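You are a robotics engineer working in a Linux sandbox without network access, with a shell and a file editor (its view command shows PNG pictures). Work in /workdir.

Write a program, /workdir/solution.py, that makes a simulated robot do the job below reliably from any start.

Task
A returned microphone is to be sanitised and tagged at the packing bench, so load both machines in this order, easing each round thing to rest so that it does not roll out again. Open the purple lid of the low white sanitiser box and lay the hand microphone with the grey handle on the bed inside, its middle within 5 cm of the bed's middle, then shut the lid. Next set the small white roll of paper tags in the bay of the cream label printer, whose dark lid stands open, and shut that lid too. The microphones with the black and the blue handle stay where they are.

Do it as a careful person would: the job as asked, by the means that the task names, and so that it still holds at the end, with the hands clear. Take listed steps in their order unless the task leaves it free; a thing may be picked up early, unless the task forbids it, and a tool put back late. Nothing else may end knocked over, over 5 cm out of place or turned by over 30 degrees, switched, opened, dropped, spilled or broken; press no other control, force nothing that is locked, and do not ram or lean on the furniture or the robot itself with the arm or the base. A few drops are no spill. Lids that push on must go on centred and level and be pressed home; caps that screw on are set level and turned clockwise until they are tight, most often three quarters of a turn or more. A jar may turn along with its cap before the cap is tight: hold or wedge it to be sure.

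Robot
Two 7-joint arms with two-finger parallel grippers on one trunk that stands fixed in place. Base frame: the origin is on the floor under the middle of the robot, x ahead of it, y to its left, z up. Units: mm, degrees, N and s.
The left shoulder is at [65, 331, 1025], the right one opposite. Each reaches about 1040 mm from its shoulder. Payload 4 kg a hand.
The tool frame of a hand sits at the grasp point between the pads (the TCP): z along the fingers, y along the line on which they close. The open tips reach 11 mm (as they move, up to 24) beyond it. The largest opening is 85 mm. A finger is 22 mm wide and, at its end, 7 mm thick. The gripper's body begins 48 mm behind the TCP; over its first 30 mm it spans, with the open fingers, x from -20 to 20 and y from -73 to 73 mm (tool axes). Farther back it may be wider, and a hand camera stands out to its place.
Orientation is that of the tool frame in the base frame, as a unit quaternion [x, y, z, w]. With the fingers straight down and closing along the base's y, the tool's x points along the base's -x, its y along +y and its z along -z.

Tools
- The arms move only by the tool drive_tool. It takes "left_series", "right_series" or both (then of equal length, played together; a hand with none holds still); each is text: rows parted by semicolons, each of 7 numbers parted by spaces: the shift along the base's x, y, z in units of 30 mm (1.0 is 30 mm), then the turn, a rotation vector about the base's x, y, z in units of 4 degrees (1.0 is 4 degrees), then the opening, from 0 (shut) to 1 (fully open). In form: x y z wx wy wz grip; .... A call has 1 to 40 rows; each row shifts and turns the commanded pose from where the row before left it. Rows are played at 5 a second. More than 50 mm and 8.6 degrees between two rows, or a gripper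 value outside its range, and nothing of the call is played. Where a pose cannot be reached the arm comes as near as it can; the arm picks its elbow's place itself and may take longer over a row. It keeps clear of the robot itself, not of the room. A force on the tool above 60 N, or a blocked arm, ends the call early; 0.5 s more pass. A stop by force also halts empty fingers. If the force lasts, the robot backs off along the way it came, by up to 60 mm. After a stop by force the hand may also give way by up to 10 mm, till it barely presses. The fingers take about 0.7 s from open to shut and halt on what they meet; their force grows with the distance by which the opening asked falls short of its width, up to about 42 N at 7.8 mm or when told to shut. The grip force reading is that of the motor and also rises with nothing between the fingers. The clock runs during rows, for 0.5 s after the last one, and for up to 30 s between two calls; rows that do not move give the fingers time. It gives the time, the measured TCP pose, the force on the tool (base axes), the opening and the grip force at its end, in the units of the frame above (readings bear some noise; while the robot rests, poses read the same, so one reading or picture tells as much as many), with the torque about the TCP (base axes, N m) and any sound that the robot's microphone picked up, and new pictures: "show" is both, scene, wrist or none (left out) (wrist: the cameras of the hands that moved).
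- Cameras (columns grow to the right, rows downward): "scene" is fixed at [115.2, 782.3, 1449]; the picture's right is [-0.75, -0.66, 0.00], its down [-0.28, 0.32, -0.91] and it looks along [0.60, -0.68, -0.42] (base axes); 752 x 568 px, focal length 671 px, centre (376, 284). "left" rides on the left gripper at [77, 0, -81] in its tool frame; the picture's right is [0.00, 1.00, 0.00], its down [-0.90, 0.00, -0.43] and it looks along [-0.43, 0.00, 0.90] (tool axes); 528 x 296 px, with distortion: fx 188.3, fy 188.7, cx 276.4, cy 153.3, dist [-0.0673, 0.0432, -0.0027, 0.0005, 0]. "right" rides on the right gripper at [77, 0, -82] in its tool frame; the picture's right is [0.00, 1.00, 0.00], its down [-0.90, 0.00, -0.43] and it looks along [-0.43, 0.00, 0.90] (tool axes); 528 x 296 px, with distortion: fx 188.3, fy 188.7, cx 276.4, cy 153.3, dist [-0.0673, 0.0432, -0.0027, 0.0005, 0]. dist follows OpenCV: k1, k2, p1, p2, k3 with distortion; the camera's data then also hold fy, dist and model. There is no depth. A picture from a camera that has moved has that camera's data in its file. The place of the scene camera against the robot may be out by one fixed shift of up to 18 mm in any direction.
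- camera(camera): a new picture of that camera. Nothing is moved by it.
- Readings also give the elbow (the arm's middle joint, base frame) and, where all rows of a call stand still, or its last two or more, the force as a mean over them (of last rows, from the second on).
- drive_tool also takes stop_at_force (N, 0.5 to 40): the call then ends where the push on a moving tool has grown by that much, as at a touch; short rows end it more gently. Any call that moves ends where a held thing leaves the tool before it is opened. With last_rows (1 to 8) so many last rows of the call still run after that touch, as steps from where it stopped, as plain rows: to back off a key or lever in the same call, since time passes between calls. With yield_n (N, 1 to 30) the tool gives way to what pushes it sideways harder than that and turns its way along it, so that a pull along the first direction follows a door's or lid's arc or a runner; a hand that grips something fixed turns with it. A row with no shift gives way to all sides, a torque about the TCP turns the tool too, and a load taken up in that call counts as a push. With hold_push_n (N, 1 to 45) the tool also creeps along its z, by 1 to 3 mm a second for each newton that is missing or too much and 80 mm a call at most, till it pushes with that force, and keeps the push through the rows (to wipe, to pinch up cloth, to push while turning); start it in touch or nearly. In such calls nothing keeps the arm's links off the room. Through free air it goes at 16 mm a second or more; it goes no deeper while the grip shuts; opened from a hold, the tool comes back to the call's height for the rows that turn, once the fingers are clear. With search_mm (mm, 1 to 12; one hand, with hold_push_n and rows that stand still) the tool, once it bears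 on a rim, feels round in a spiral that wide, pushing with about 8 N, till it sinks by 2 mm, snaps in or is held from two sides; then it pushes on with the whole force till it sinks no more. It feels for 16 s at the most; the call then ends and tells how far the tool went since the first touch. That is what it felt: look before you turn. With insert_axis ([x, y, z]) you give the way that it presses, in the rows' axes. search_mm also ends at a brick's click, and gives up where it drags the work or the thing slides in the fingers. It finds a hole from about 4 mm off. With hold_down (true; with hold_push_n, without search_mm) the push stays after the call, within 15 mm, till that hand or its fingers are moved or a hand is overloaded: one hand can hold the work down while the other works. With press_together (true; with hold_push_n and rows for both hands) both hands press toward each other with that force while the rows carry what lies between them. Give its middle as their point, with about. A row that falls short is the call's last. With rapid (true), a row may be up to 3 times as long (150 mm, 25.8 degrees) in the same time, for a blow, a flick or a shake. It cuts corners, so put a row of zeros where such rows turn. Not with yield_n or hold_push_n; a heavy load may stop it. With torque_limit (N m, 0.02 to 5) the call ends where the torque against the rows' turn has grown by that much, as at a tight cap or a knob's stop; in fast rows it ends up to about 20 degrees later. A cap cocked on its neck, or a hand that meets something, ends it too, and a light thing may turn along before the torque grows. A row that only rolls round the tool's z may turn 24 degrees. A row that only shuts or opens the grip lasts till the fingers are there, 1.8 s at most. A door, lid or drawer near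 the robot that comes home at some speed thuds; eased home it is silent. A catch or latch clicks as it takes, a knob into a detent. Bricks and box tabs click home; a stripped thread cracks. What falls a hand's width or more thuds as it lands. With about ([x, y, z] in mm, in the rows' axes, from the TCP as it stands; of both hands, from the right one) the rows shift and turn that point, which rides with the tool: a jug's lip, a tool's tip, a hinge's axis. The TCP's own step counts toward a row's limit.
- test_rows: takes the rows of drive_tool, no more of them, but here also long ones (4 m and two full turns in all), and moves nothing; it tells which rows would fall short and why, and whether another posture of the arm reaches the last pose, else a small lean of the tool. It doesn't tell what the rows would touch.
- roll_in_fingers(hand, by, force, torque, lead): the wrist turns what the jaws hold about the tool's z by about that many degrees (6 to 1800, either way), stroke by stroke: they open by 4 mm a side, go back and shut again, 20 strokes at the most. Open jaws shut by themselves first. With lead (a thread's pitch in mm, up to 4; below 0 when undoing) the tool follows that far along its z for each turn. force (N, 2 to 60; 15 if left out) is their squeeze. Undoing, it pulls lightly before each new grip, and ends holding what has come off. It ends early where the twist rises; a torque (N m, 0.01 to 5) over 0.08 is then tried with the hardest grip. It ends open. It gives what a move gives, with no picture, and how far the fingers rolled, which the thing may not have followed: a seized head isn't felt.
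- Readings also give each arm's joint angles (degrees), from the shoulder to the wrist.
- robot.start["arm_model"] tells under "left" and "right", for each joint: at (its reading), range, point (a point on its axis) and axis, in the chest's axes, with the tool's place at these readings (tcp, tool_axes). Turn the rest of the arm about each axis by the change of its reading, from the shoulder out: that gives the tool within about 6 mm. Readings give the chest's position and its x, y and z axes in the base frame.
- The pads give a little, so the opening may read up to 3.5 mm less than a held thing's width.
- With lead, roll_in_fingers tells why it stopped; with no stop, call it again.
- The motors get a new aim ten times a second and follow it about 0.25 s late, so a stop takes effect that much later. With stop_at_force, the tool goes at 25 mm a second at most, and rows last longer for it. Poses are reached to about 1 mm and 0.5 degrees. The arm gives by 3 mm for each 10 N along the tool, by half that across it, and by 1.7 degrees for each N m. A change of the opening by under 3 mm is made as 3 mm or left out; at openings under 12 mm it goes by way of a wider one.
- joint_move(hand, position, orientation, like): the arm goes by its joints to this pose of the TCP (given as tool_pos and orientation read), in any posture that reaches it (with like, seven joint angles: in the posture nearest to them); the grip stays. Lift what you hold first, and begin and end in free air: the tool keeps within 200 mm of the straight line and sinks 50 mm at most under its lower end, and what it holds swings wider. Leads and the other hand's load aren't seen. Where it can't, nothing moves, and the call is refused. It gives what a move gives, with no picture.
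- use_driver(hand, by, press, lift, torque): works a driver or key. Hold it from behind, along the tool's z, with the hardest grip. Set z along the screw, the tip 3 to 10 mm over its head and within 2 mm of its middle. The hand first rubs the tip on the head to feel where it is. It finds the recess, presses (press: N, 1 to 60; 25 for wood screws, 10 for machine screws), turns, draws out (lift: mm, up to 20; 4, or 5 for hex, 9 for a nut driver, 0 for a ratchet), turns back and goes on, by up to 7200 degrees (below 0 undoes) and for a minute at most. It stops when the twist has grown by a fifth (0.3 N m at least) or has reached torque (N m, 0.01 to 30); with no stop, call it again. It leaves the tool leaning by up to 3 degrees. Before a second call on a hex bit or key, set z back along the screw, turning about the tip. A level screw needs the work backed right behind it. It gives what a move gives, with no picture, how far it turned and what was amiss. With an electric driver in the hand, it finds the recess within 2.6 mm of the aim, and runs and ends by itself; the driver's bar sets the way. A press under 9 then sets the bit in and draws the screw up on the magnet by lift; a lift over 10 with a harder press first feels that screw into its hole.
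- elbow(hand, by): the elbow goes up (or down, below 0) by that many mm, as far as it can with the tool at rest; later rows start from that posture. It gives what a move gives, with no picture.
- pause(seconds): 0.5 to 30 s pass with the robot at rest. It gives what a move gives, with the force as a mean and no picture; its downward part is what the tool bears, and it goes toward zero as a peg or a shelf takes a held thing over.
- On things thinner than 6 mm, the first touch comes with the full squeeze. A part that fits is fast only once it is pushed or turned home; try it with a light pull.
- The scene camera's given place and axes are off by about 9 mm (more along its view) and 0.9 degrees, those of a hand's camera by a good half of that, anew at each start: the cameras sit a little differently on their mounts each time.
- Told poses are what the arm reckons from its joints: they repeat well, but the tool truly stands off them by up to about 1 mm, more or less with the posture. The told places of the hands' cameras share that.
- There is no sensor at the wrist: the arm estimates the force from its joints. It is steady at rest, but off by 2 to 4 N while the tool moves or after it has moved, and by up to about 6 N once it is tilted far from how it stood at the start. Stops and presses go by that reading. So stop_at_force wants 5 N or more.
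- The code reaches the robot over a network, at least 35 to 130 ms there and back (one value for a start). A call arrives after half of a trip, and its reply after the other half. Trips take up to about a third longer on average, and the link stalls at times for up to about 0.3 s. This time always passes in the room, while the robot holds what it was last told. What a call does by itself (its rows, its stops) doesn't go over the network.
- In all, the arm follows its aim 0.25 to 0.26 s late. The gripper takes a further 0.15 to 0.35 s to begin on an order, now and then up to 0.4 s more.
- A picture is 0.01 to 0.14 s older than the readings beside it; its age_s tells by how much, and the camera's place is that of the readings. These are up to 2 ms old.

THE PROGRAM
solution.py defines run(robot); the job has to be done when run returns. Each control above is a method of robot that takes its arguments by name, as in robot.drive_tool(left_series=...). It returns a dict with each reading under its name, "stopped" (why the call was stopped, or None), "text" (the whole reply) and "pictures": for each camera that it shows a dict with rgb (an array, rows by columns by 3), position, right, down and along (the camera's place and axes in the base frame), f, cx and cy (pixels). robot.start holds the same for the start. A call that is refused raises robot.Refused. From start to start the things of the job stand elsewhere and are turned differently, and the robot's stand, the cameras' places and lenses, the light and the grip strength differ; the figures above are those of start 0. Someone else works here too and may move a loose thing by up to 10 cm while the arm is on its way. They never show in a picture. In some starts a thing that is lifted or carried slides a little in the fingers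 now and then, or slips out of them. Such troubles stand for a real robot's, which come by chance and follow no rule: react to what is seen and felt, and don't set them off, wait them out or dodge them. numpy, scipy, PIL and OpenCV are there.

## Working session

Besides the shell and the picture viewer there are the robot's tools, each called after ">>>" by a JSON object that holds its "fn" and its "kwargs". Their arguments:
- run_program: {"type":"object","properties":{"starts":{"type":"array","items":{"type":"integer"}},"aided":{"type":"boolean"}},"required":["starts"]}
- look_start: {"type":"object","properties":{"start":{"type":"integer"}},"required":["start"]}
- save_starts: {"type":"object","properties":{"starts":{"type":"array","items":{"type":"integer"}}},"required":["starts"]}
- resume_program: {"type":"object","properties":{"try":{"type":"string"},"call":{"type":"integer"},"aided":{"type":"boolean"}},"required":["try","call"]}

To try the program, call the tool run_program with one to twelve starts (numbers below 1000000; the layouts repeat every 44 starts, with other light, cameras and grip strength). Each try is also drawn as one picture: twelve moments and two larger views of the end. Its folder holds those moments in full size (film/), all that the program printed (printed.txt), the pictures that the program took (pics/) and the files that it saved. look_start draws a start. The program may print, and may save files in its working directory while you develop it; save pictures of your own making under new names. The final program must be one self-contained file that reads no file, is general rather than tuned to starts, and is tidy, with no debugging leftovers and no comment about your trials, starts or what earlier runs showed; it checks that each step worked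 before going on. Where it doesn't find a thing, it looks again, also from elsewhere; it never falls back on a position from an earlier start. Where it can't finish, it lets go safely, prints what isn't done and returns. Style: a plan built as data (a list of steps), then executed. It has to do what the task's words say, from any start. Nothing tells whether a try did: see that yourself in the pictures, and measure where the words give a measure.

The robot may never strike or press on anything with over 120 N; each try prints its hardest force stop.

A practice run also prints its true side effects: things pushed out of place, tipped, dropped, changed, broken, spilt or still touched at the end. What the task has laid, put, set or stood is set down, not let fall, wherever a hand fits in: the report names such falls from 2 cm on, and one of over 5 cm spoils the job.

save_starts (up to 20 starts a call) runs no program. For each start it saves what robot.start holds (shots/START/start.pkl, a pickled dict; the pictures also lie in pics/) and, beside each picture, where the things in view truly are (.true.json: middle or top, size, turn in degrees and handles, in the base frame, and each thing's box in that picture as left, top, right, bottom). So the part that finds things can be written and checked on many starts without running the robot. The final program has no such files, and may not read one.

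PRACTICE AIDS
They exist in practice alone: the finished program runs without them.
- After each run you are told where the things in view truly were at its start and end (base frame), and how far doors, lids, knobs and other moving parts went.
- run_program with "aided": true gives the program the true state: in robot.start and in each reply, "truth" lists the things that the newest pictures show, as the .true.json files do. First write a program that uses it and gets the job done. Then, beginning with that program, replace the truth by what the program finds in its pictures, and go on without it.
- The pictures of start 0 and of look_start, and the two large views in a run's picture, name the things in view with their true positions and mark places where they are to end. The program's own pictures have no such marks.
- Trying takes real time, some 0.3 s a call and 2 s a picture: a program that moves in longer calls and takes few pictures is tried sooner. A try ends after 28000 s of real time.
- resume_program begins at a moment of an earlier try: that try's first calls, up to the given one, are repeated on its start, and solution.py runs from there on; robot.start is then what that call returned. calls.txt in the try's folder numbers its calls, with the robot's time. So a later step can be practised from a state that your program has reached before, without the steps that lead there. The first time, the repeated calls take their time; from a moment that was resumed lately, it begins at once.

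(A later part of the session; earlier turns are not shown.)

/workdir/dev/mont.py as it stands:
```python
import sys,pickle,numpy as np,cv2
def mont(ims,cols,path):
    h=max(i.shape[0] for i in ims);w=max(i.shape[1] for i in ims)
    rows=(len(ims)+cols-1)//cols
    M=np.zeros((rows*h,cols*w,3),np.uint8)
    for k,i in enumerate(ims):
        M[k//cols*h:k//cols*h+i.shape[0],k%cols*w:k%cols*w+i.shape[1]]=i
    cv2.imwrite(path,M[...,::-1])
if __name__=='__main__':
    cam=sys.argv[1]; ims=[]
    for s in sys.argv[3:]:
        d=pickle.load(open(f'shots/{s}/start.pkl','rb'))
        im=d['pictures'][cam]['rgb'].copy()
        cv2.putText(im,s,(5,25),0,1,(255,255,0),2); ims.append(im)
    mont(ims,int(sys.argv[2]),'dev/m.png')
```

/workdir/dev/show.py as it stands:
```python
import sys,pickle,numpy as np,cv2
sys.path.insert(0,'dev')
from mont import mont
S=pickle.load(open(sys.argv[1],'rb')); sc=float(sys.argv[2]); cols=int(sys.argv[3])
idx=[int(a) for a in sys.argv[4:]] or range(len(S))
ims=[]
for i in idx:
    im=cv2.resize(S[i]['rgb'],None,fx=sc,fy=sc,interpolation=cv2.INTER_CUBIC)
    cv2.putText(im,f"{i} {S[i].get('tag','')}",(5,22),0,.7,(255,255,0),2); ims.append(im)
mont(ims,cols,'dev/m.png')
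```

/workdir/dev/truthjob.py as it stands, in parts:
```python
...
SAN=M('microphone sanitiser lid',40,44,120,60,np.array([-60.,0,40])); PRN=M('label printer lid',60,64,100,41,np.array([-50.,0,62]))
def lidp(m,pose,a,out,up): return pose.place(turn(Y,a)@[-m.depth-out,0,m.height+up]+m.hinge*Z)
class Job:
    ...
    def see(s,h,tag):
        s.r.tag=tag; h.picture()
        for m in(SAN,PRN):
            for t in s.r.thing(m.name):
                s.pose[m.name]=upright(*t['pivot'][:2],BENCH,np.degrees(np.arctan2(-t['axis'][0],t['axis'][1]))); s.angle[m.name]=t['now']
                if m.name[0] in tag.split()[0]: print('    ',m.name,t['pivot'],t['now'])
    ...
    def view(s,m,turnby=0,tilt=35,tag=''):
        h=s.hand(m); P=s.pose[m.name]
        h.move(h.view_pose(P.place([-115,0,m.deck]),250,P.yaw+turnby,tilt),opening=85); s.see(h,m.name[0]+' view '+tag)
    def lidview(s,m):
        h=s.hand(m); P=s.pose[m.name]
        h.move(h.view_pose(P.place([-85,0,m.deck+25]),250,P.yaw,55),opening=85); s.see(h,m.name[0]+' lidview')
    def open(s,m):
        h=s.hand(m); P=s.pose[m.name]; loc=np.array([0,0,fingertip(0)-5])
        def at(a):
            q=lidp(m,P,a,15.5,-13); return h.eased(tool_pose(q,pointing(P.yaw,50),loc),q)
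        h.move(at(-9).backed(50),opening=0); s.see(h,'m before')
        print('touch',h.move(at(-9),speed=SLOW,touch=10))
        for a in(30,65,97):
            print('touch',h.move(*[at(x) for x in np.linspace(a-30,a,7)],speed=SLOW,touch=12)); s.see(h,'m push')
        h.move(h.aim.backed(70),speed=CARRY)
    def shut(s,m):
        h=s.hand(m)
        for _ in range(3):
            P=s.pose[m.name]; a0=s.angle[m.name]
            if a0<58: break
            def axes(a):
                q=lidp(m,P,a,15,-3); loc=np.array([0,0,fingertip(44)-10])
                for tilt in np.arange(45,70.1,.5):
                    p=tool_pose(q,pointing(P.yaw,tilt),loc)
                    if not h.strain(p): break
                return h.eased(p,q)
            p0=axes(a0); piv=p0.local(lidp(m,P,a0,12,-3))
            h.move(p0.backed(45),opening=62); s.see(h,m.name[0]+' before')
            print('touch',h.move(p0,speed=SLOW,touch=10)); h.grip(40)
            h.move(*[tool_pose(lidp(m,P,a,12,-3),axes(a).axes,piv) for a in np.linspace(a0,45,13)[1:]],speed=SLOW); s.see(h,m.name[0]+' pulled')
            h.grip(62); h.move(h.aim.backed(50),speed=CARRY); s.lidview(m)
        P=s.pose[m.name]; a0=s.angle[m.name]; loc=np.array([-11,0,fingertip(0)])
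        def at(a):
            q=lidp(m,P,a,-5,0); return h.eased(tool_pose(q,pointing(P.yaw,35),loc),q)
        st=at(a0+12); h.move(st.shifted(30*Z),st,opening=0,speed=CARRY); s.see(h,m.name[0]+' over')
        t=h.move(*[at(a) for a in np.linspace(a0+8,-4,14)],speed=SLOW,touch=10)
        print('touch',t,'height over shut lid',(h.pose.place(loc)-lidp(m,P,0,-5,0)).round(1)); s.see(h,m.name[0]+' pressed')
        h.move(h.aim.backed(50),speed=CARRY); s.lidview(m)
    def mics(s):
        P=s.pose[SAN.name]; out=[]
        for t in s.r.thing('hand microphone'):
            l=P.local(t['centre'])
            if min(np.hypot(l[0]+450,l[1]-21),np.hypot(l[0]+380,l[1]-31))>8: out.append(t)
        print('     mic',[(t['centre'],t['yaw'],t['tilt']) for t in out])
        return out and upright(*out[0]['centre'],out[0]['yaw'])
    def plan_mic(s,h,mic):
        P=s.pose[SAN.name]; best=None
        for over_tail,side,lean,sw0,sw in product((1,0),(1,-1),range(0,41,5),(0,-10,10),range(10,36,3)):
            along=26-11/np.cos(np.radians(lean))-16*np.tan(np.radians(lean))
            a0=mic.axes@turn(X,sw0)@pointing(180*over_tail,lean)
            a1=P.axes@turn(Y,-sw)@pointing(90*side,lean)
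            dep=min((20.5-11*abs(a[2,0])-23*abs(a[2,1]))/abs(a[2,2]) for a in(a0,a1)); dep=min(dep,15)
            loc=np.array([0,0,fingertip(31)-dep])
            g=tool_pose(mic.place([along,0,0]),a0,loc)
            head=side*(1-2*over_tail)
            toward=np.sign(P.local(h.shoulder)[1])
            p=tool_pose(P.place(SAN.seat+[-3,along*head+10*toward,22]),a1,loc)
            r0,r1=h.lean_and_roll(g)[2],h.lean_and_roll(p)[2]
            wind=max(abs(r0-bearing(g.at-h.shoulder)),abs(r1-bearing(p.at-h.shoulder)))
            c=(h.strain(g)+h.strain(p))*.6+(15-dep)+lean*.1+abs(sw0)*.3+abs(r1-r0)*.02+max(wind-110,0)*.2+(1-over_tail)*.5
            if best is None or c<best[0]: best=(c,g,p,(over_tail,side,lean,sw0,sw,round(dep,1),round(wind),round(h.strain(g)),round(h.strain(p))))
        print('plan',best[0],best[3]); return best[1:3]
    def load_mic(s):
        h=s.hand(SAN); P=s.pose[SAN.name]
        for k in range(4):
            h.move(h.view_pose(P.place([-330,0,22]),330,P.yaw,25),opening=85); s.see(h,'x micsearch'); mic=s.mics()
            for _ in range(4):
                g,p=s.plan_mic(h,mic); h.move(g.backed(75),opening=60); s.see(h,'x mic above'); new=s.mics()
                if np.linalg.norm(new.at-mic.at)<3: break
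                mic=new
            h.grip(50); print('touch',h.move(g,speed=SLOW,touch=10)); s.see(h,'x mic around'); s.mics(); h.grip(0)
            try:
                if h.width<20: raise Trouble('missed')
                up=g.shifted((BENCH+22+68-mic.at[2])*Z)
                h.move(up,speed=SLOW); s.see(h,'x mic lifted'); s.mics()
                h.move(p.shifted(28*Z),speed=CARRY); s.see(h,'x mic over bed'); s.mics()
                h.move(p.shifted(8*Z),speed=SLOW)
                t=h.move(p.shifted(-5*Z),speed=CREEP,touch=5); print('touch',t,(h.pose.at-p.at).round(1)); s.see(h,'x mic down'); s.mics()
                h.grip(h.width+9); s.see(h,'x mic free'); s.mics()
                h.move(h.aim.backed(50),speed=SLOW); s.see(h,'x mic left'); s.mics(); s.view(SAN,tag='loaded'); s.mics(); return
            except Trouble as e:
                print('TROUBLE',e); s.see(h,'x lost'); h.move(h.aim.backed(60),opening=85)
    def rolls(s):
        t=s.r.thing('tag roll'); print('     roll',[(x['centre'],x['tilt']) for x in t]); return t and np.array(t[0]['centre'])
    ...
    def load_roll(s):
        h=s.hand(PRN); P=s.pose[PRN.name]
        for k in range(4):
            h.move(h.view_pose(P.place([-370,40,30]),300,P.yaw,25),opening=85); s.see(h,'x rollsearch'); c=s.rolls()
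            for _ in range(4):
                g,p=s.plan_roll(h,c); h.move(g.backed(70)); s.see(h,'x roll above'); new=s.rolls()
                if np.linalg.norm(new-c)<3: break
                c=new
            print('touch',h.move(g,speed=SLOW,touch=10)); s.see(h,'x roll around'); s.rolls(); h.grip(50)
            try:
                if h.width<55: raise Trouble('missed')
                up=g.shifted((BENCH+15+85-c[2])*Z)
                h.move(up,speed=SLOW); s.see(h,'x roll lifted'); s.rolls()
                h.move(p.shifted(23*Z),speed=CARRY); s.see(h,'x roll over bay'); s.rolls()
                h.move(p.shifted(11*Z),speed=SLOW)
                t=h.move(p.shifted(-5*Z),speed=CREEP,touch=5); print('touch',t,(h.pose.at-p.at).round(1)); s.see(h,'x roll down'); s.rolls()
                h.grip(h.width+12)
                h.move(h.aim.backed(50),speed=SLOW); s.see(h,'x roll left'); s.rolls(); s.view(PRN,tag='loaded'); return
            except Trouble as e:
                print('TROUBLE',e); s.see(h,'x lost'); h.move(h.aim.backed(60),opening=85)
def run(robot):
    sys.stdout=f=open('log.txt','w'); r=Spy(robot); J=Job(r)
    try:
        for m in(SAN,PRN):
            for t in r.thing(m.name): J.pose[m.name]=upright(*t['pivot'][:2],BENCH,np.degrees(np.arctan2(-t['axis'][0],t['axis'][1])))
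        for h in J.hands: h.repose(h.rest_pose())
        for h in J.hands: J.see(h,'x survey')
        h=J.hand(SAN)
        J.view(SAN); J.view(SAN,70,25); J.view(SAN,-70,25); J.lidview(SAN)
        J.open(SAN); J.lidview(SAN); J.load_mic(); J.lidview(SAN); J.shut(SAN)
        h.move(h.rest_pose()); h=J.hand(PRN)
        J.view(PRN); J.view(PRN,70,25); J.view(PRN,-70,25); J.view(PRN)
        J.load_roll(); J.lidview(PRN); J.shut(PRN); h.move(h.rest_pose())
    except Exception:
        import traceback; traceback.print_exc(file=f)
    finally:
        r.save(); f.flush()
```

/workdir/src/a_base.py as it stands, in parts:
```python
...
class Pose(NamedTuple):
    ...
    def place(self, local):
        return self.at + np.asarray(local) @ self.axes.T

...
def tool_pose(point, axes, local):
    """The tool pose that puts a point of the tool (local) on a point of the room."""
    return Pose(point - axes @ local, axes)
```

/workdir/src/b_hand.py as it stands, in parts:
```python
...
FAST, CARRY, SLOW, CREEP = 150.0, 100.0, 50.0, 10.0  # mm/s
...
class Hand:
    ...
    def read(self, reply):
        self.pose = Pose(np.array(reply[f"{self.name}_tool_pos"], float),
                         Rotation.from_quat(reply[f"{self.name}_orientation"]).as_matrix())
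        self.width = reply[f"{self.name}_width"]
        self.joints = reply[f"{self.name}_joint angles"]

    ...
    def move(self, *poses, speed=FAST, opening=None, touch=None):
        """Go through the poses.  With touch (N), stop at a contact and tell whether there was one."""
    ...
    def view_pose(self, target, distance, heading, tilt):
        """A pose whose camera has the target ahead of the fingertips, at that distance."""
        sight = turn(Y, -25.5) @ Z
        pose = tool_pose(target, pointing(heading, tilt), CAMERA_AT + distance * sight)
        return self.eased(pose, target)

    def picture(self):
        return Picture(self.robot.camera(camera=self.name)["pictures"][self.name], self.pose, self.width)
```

```bash
cd /workdir; python3 dev/show.py runs/008_start6/shots.pkl 0.9 4 $(seq 0 23); python3 - <<'E'
import pickle
S=pickle.load(open('runs/008_start6/shots.pkl','rb'))
print([(i,s['tag']) for i,s in enumerate(S)])
print(S[2].keys()); 
for t in S[2]['truth']: print(t)
E
```

```text
[(0, 'x survey'), (1, 'x survey'), (2, 'm view '), (3, 'm view '), (4, 'm view '), (5, 'm lidview'), (6, 'm before'), (7, 'm push'), (8, 'm push'), (9, 'm push'), (10, 'm lidview'), (11, 'x micsearch'), (12, 'x mic above'), (13, 'x mic around'), (14, 'x mic lifted'), (15, 'x mic over bed'), (16, 'x mic down'), (17, 'x mic free'), (18, 'x mic left'), (19, 'm view loaded'), (20, 'm lidview'), (21, 'm before')]
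dict_keys(['position', 'right', 'down', 'along', 'f', 'cx', 'cy', 'fy', 'dist', 'model', 'age_s', 'rgb', 'cam', 'tag', 'truth', 'call', 'tcp', 'quat', 'width'])
{'name': 'microphone sanitiser lid', 'centre': [879.0, 460.0, 966.0], 'handles': [[808.0, 460.0, 981.0]], 'moves': 'turns', 'axis': [0.0, 1.0, 0.0], 'pivot': [940.0, 460.0, 924.0], 'now': -0.0, 'shut_open': [0.0, 100.0]}
{'name': 'hand microphone', 'centre': [637.0, 527.0, 902.0], 'size': [160.0, 44.0, 46.0], 'yaw': 83.0, 'tilt': 1, 'foot_top_z': [878.0, 926.0]}
{'name': 'tag roll', 'centre': [550.0, 27.0, 895.0], 'size': [62.0, 62.0, 30.0], 'yaw': 160.0, 'tilt': 0, 'foot_top_z': [880.0, 910.0]}
{'name': 'label printer roll bay', 'top': [900.0, -80.0, 942.0], 'size': [72.0, 72.0], 'yaw': -90.0}
{'name': 'label printer lid', 'centre': [986.0, -80.0, 992.0], 'handles': [[1007.0, -80.0, 1048.0]], 'moves': 'turns', 'axis': [0.0, 1.0, 0.0], 'pivot': [950.0, -80.0, 944.0], 'now': 100.0, 'shut_open': [0.0, 100.0]}
{'name': 'microphone sanitiser start key', 'centre': [765.0, 390.0, 922.0], 'handles': [[765.0, 390.0, 926.0]], 'moves': 'slides', 'axis': [0.0, 0.0, -1.0], 'now': -0.0, 'shut_open': [0.0, 3.0]}
{'name': 'microphone sanitiser', 'centre': [840.0, 460.0, 905.0], 'size': [280.0, 220.0, 51.0], 'yaw': -90.0, 'tilt': 0, 'foot_top_z': [880.0, 931.0]}
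{'name': 'microphone sanitiser power switch', 'centre': [765.0, 570.0, 924.0], 'handles': [[773.0, 570.0, 929.0]], 'moves': 'turns', 'axis': [0.0, 1.0, 0.0], 'pivot': [765.0, 570.0, 924.0], 'now': -7.0, 'shut_open': [-7.0, 7.0]}
{'name': 'hand microphone', 'centre': [560.0, 491.0, 902.0], 'size': [160.0, 44.0, 46.0], 'yaw': -85.0, 'tilt': 1, 'foot_top_z': [878.0, 926.0]}
{'name': 'microphone sanitiser cord', 'centre': [1062.0, 432.0, 959.0], 'corners': [[949.0, 460.0, 900.0], [949.0, 460.0, 900.0], [1113.0, 420.0, 1095.0], [1113.0, 420.0, 1102.0]], 'top_z': 1102.0}
{'name': 'field recorder battery lid', 'centre': [731.0, 173.0, 936.0], 'handles': [[688.0, 170.0, 941.0]], 'moves': 'turns', 'axis': [-0.07, 1.0, 0.0], 'pivot': [770.0, 176.0, 919.0], 'now': -0.0, 'shut_open': [0.0, 100.0]}
{'name': 'pack charger  switch', 'centre': [900.0, 215.0, 912.0], 'handles': [[908.0, 215.0, 917.0]], 'moves': 'turns', 'axis': [0.0, 1.0, 0.0], 'pivot': [900.0, 215.0, 912.0], 'now': -7.0, 'shut_open': [-7.0, 7.0]}
{'name': 'hand microphone', 'centre': [490.0, 481.0, 902.0], 'size': [160.0, 44.0, 46.0], 'yaw': -80.0, 'tilt': 1, 'foot_top_z': [878.0, 926.0]}
{'name': 'field recorder  switch', 'centre': [619.0, 210.0, 919.0], 'handles': [[627.0, 211.0, 924.0]], 'moves': 'turns', 'axis': [-0.07, 1.0, 0.0], 'pivot': [619.0, 210.0, 919.0], 'now': -7.0, 'shut_open': [-7.0, 7.0]}
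{'name': 'uncrimped badge', 'centre': [510.0, -220.0, 883.0], 'size': [38.0, 38.0, 6.0], 'yaw': -90.0, 'tilt': 0, 'foot_top_z': [880.0, 885.0]}
{'name': 'uncrimped badge', 'centre': [510.0, -290.0, 883.0], 'size': [38.0, 38.0, 6.0], 'yaw': -90.0, 'tilt': 0, 'foot_top_z': [880.0, 885.0]}Traceback (most recent call last):
  File "/workdir/dev/show.py", line 8, in <module>
    im=cv2.resize(S[i]['rgb'],None,fx=sc,fy=sc,interpolation=cv2.INTER_CUBIC)
                  ~^^^
IndexError: list index out of range
```

View /workdir/dev/m.png

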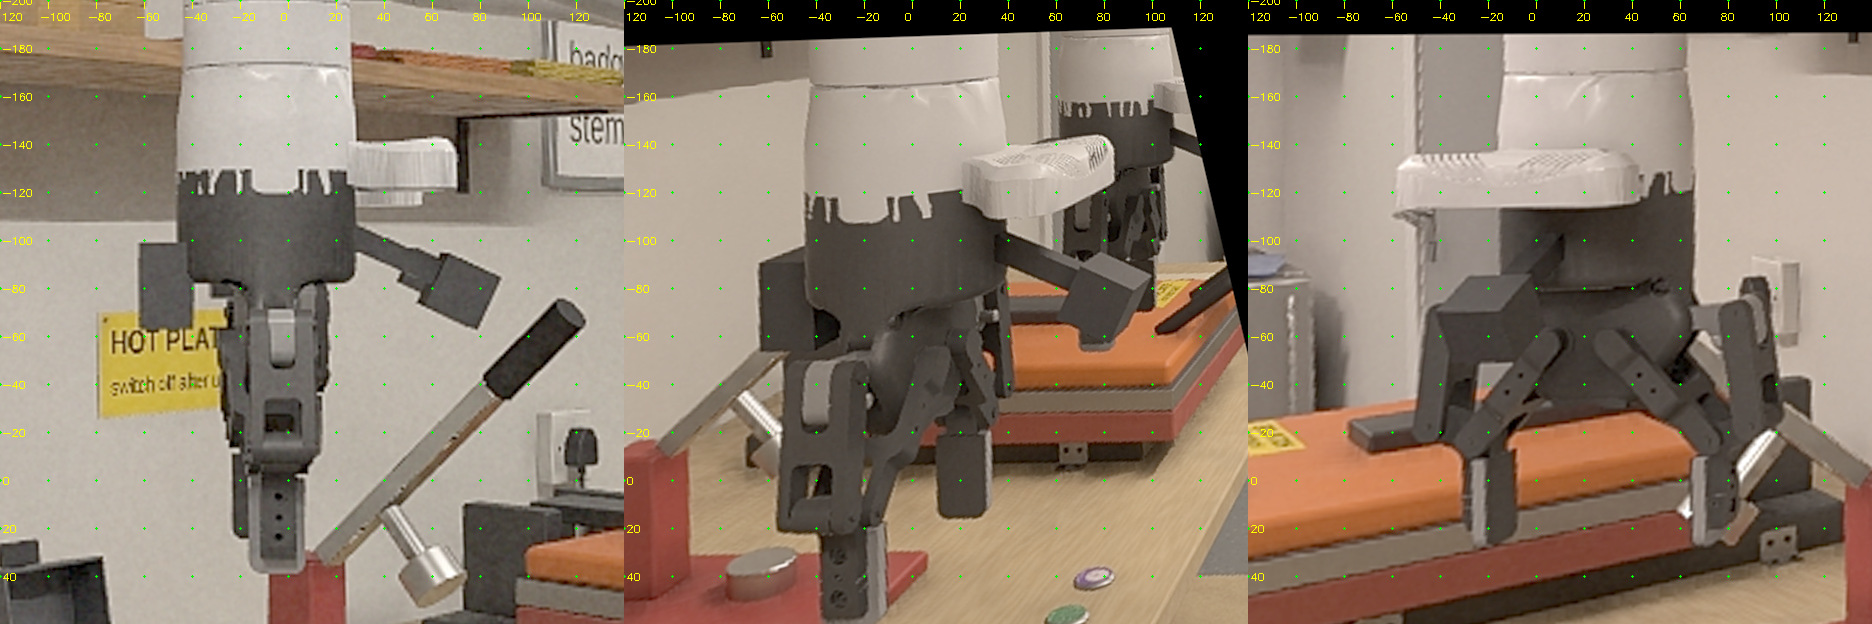

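```bash
cd /workdir; python3 - <<'E'
import pickle
for r in ['008_start3','004_start0','005_start44','006_start88','007_start132','007_start176']:
  S=pickle.load(open(f'runs/{r}/shots.pkl','rb'))
  print(r,[(i,s['tag']) for i,s in enumerate(S)])
E
python3 dev/show.py runs/008_start3/shots.pkl 0.9 4 $(seq 0 23)
```

```text
008_start3 [(0, 'x survey'), (1, 'x survey'), (2, 'm view '), (3, 'm view '), (4, 'm view '), (5, 'm lidview'), (6, 'm before'), (7, 'm push'), (8, 'm push'), (9, 'm push'), (10, 'm lidview'), (11, 'x micsearch'), (12, 'x mic above'), (13, 'x mic around'), (14, 'x mic lifted'), (15, 'x mic over bed'), (16, 'x mic down'), (17, 'x mic free'), (18, 'x mic left'), (19, 'm view loaded'), (20, 'm lidview'), (21, 'm before'), (22, 'm pulled'), (23, 'm lidview'), (24, 'm over'), (25, 'm pressed'), (26, 'm lidview'), (27, 'l view '), (28, 'l view '), (29, 'l view '), (30, 'l view '), (31, 'x rollsearch'), (32, 'x roll above'), (33, 'x roll around'), (34, 'x roll lifted'), (35, 'x roll over bay'), (36, 'x roll down'), (37, 'x roll left'), (38, 'l view loaded'), (39, 'l lidview'), (40, 'l before'), (41, 'l pulled'), (42, 'l lidview'), (43, 'l over'), (44, 'l pressed'), (45, 'l lidview')]
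004_start0 [(0, ''), (1, ''), (2, ''), (3, ''), (4, ''), (5, ''), (6, ''), (7, ''), (8, ''), (9, ''), (10, ''), (11, ''), (12, ''), (13, ''), (14, ''), (15, ''), (16, ''), (17, ''), (18, ''), (19, '')]
005_start44 [(0, ''), (1, ''), (2, 'pinch'), (3, ''), (4, '10'), (5, '20'), (6, '30'), (7, 'free'), (8, '40'), (9, '50'), (10, '60'), (11, '70'), (12, '80'), (13, '90'), (14, '100'), (15, ''), (16, ''), (17, ''), (18, ''), (19, ''), (20, ''), (21, '')]
006_start88 [(0, 'survey'), (1, 'survey'), (2, ''), (3, 'before'), (4, '33'), (5, '66'), (6, '98'), (7, 'after'), (8, ''), (9, ''), (10, ''), (11, ''), (12, ''), (13, ''), (14, 'held'), (15, 'lifted'), (16, ''), (17, ''), (18, ''), (19, ''), (20, ''), (21, ''), (22, ''), (23, ''), (24, 'before'), (25, '66'), (26, '33'), (27, '-1'), (28, 'after'), (29, ''), (30, ''), (31, ''), (32, ''), (33, 'held'), (34, ''), (35, ''), (36, ''), (37, ''), (38, ''), (39, 'before'), (40, '66'), (41, '33'), (42, '-1'), (43, 'after'), (44, ''), (45, '')]
007_start132 [(0, 'table'), (1, 'near'), (2, 'held'), (3, 'lifted'), (4, 'moved'), (5, 'back'), (6, 'down'), (7, 'free'), (8, 'table'), (9, 'near'), (10, 'held'), (11, 'lifted'), (12, 'moved'), (13, 'back'), (14, 'down'), (15, 'free'), (16, 'table'), (17, 'near'), (18, 'held'), (19, 'lifted'), (20, 'moved'), (21, 'back'), (22, 'down'), (23, 'free')]
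007_start176 [(0, 'table'), (1, 'near'), (2, 'held'), (3, 'lifted'), (4, 'moved'), (5, 'back'), (6, 'down'), (7, 'free'), (8, 'table'), (9, 'near'), (10, 'held'), (11, 'lifted'), (12, 'moved'), (13, 'back'), (14, 'down'), (15, 'free'), (16, 'table'), (17, 'near'), (18, 'held'), (19, 'lifted'), (20, 'moved'), (21, 'back'), (22, 'down'), (23, 'free')]
```

View /workdir/dev/m.png

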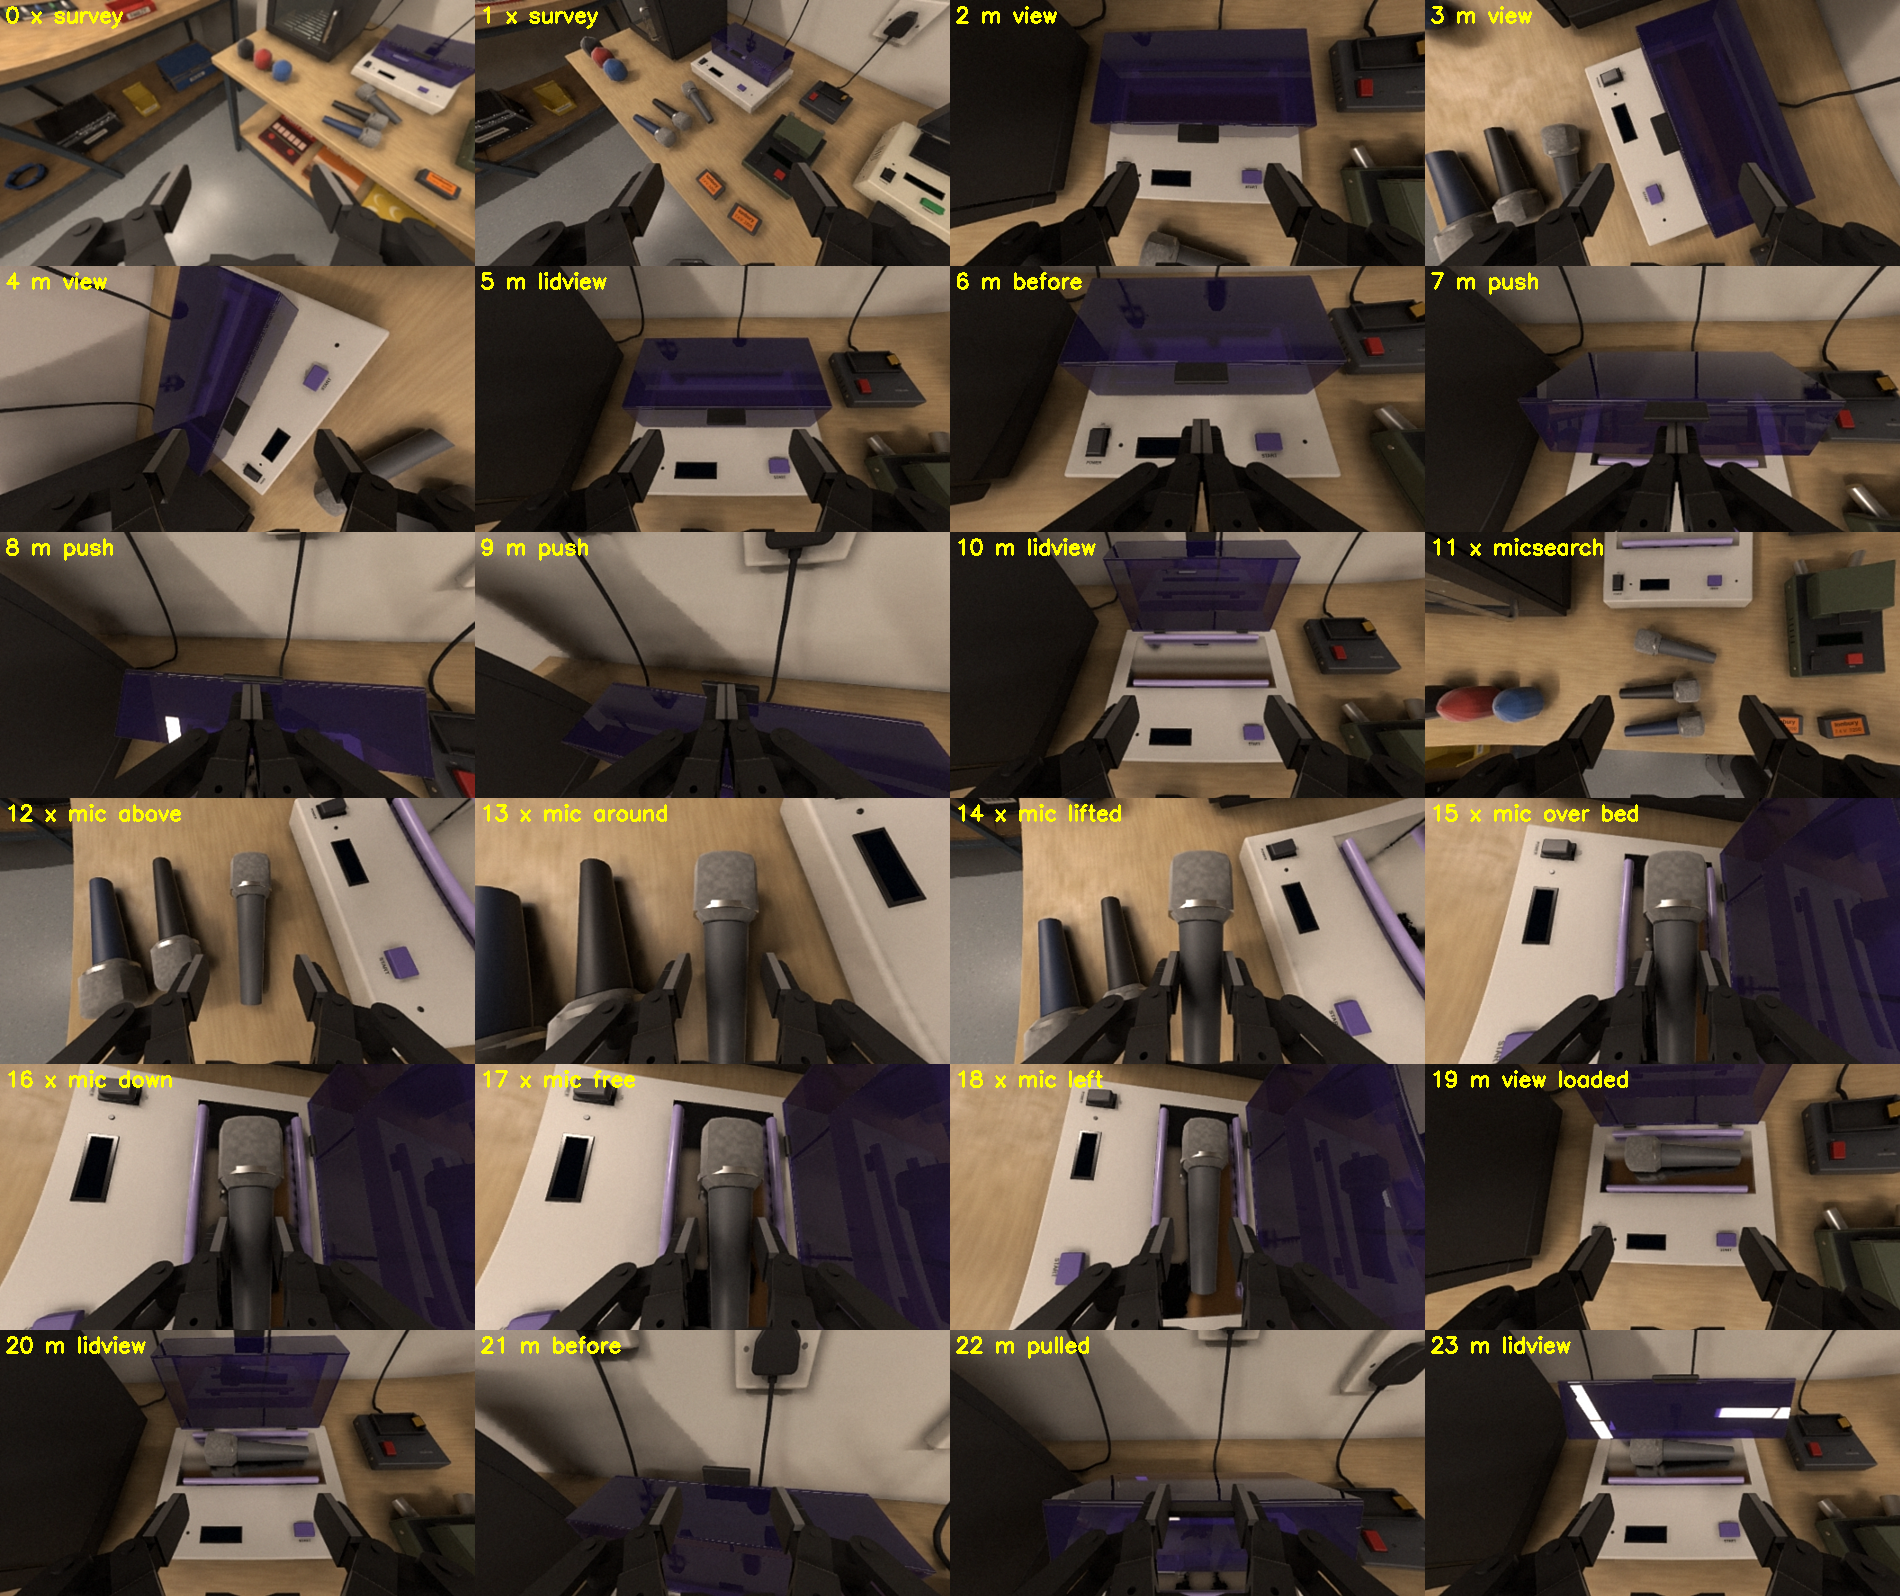

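```bash
cd /workdir; python3 dev/show.py runs/008_start3/shots.pkl 0.9 4 $(seq 24 45)
```

```text
(no output)
```

View /workdir/dev/m.png

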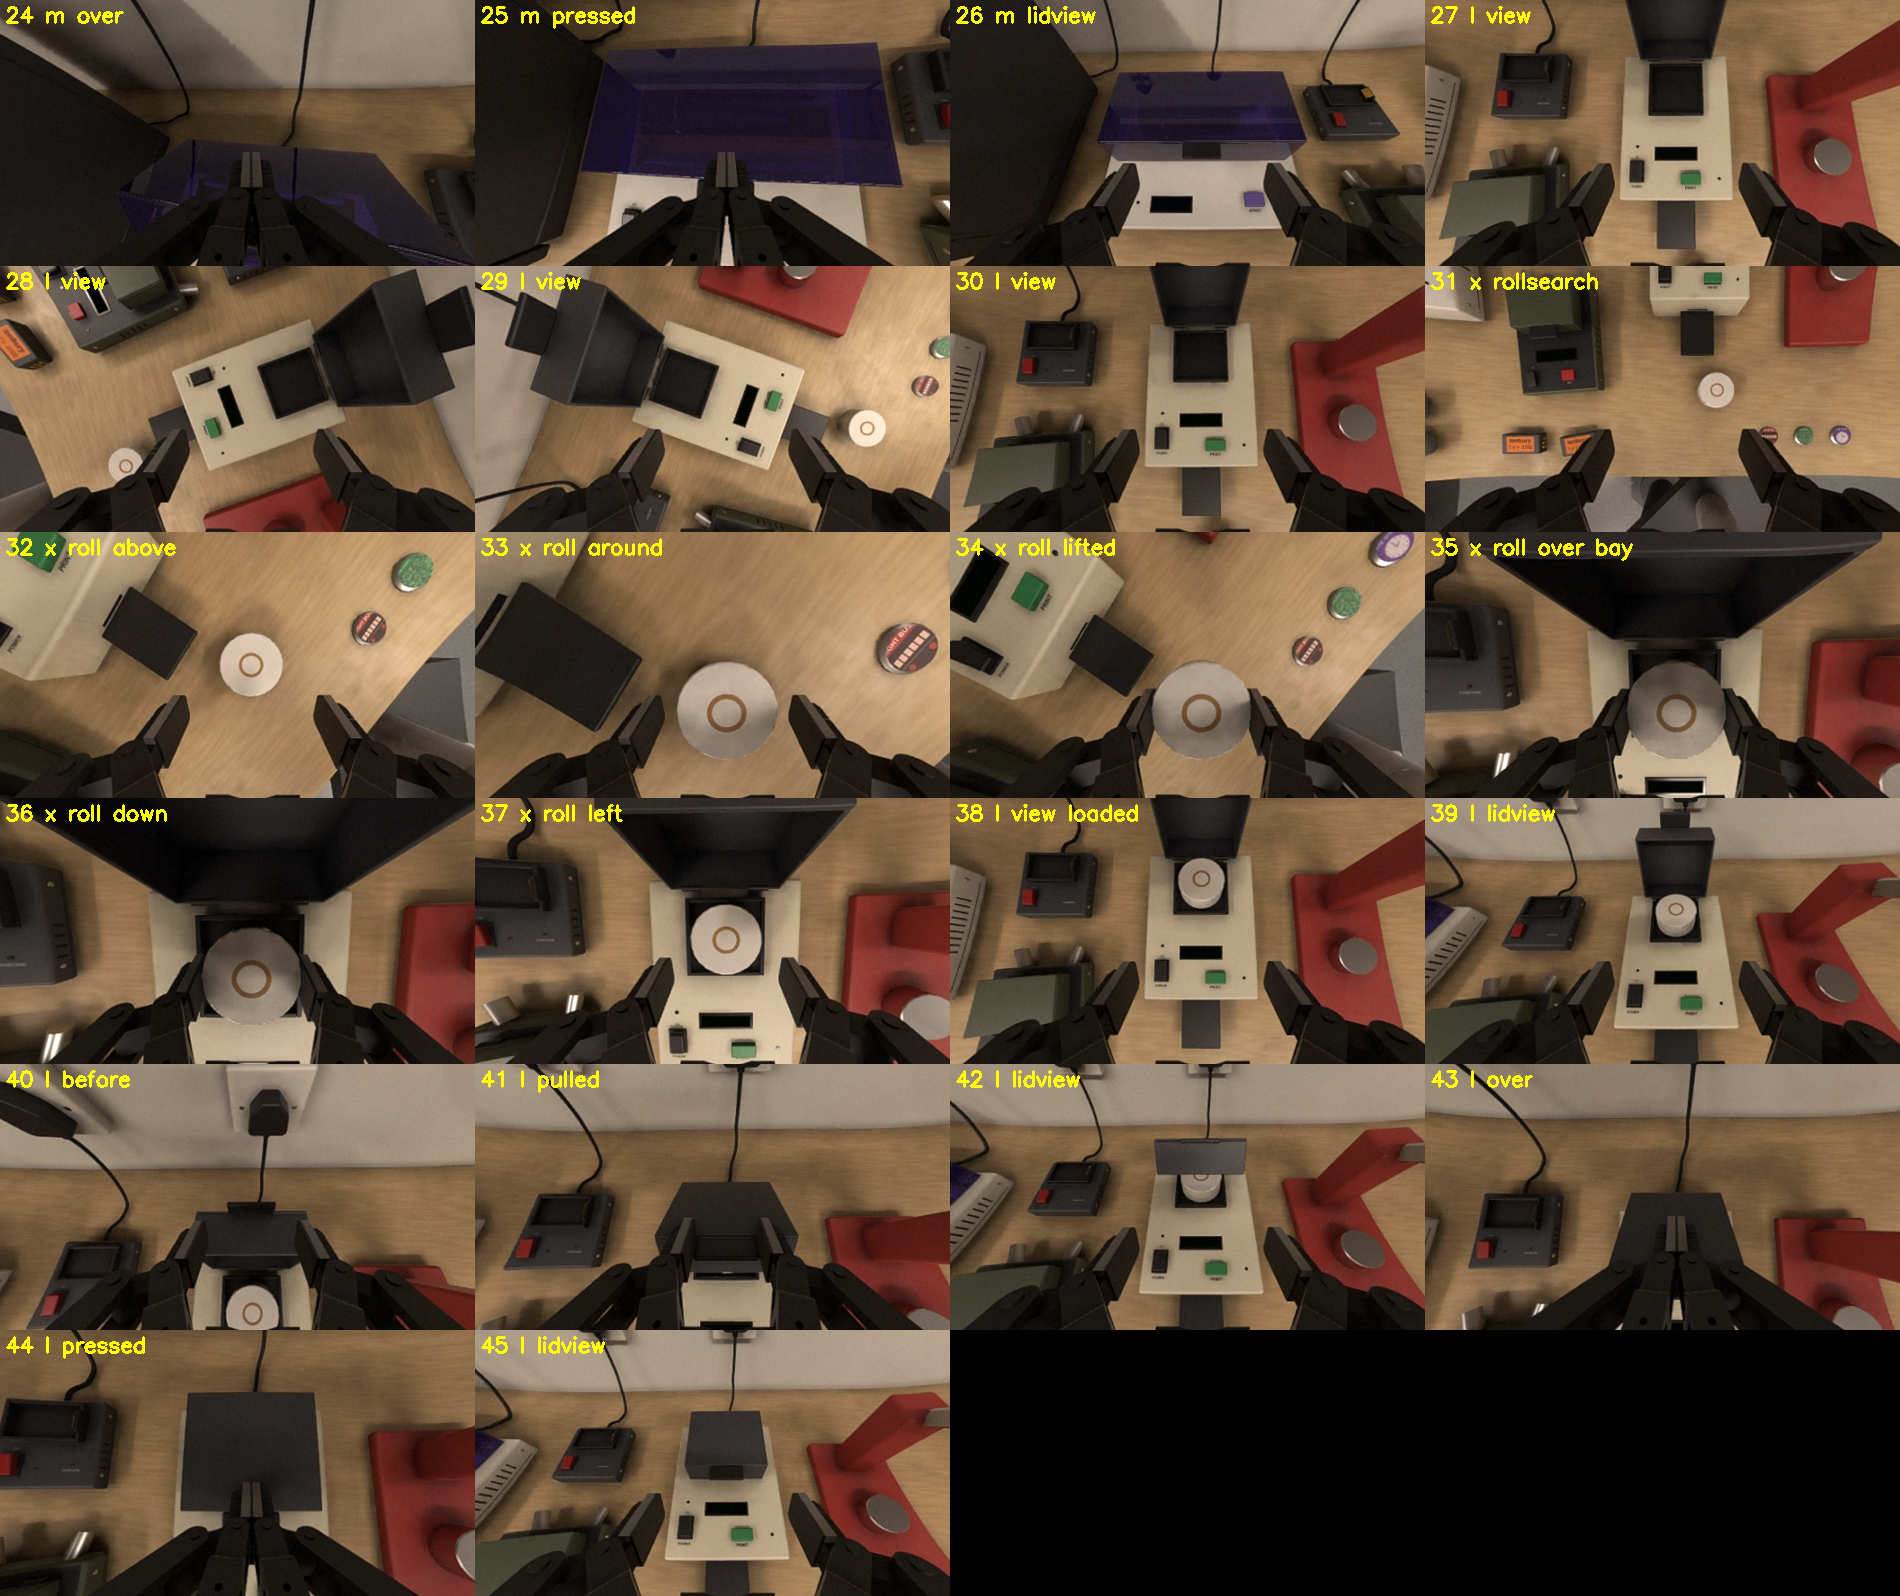

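```bash
cd /workdir; python3 - <<'E'
s=open('dev/truthjob.py').read()
s=s.replace("h.view_pose(P.place([-85,0,m.deck+25]),250,P.yaw,55)","h.view_pose(P.place([-105,0,m.deck+15]),265,P.yaw,50)")
s=s.replace("""            h.move(*[tool_pose(lidp(m,P,a,12,-3),axes(a).axes,piv) for a in np.linspace(a0,45,13)[1:]],speed=SLOW); s.see(h,m.name[0]+' pulled')
""","""            try: h.move(*[tool_pose(lidp(m,P,a,12,-3),axes(a).axes,piv) for a in np.linspace(a0,50,13)[1:]],speed=SLOW)
            except Trouble as e: print('TROUBLE',e)
""")
s=s.replace("""        t=h.move(*[at(a) for a in np.linspace(a0+8,-4,14)],speed=SLOW,touch=10)
""","""        t=h.move(*[at(a) for a in np.linspace(a0+8,8,12)],speed=SLOW,touch=10); print('touch',t); s.see(h,m.name[0]+' nearly')
        t=h.move(at(2),at(-4),speed=CREEP,touch=10)
""")
s=s.replace("SAN.seat+[-3,along*head+10*toward,22]","SAN.seat+[-.22*sw,along*head+6*toward,22]")
s=s.replace("J.view(SAN); J.view(SAN,70,25); J.view(SAN,-70,25); J.lidview(SAN)","J.lidview(SAN); J.view(SAN,70,25); J.view(SAN,-70,25)")
s=s.replace("J.view(PRN); J.view(PRN,70,25); J.view(PRN,-70,25); J.view(PRN)","J.lidview(PRN); J.view(PRN,70,25); J.view(PRN,-70,25)")
s=s.replace("P.place([-115,0,m.deck]),250,P.yaw+turnby,tilt","P.place([-135,0,m.deck]),250,P.yaw+turnby,tilt")
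s=s.replace("s.see(h,'x mic left'); s.mics(); s.view(SAN,tag='loaded'); s.mics(); return","s.see(h,'x mic left'); s.mics(); return")
s=s.replace("s.see(h,'x roll left'); s.rolls(); s.view(PRN,tag='loaded'); return","s.see(h,'x roll left'); s.rolls(); return")
s=s.replace("; s.see(h,'m push')","").replace("; s.see(h,'x mic free'); s.mics()","").replace("; s.see(h,'m before')","")
s=s.replace("""        s.r.tag=tag; h.picture()
""","""        s.r.tag=tag; h.picture()
        if tag[0]=='m': s.mics()
""")
open('dev/truthjob.py','w').write(s)
E
cat src/a_base.py src/b_hand.py dev/stub.py dev/truthjob.py > solution.py; python3 -c "import solution"
```

```text
(no output)
```

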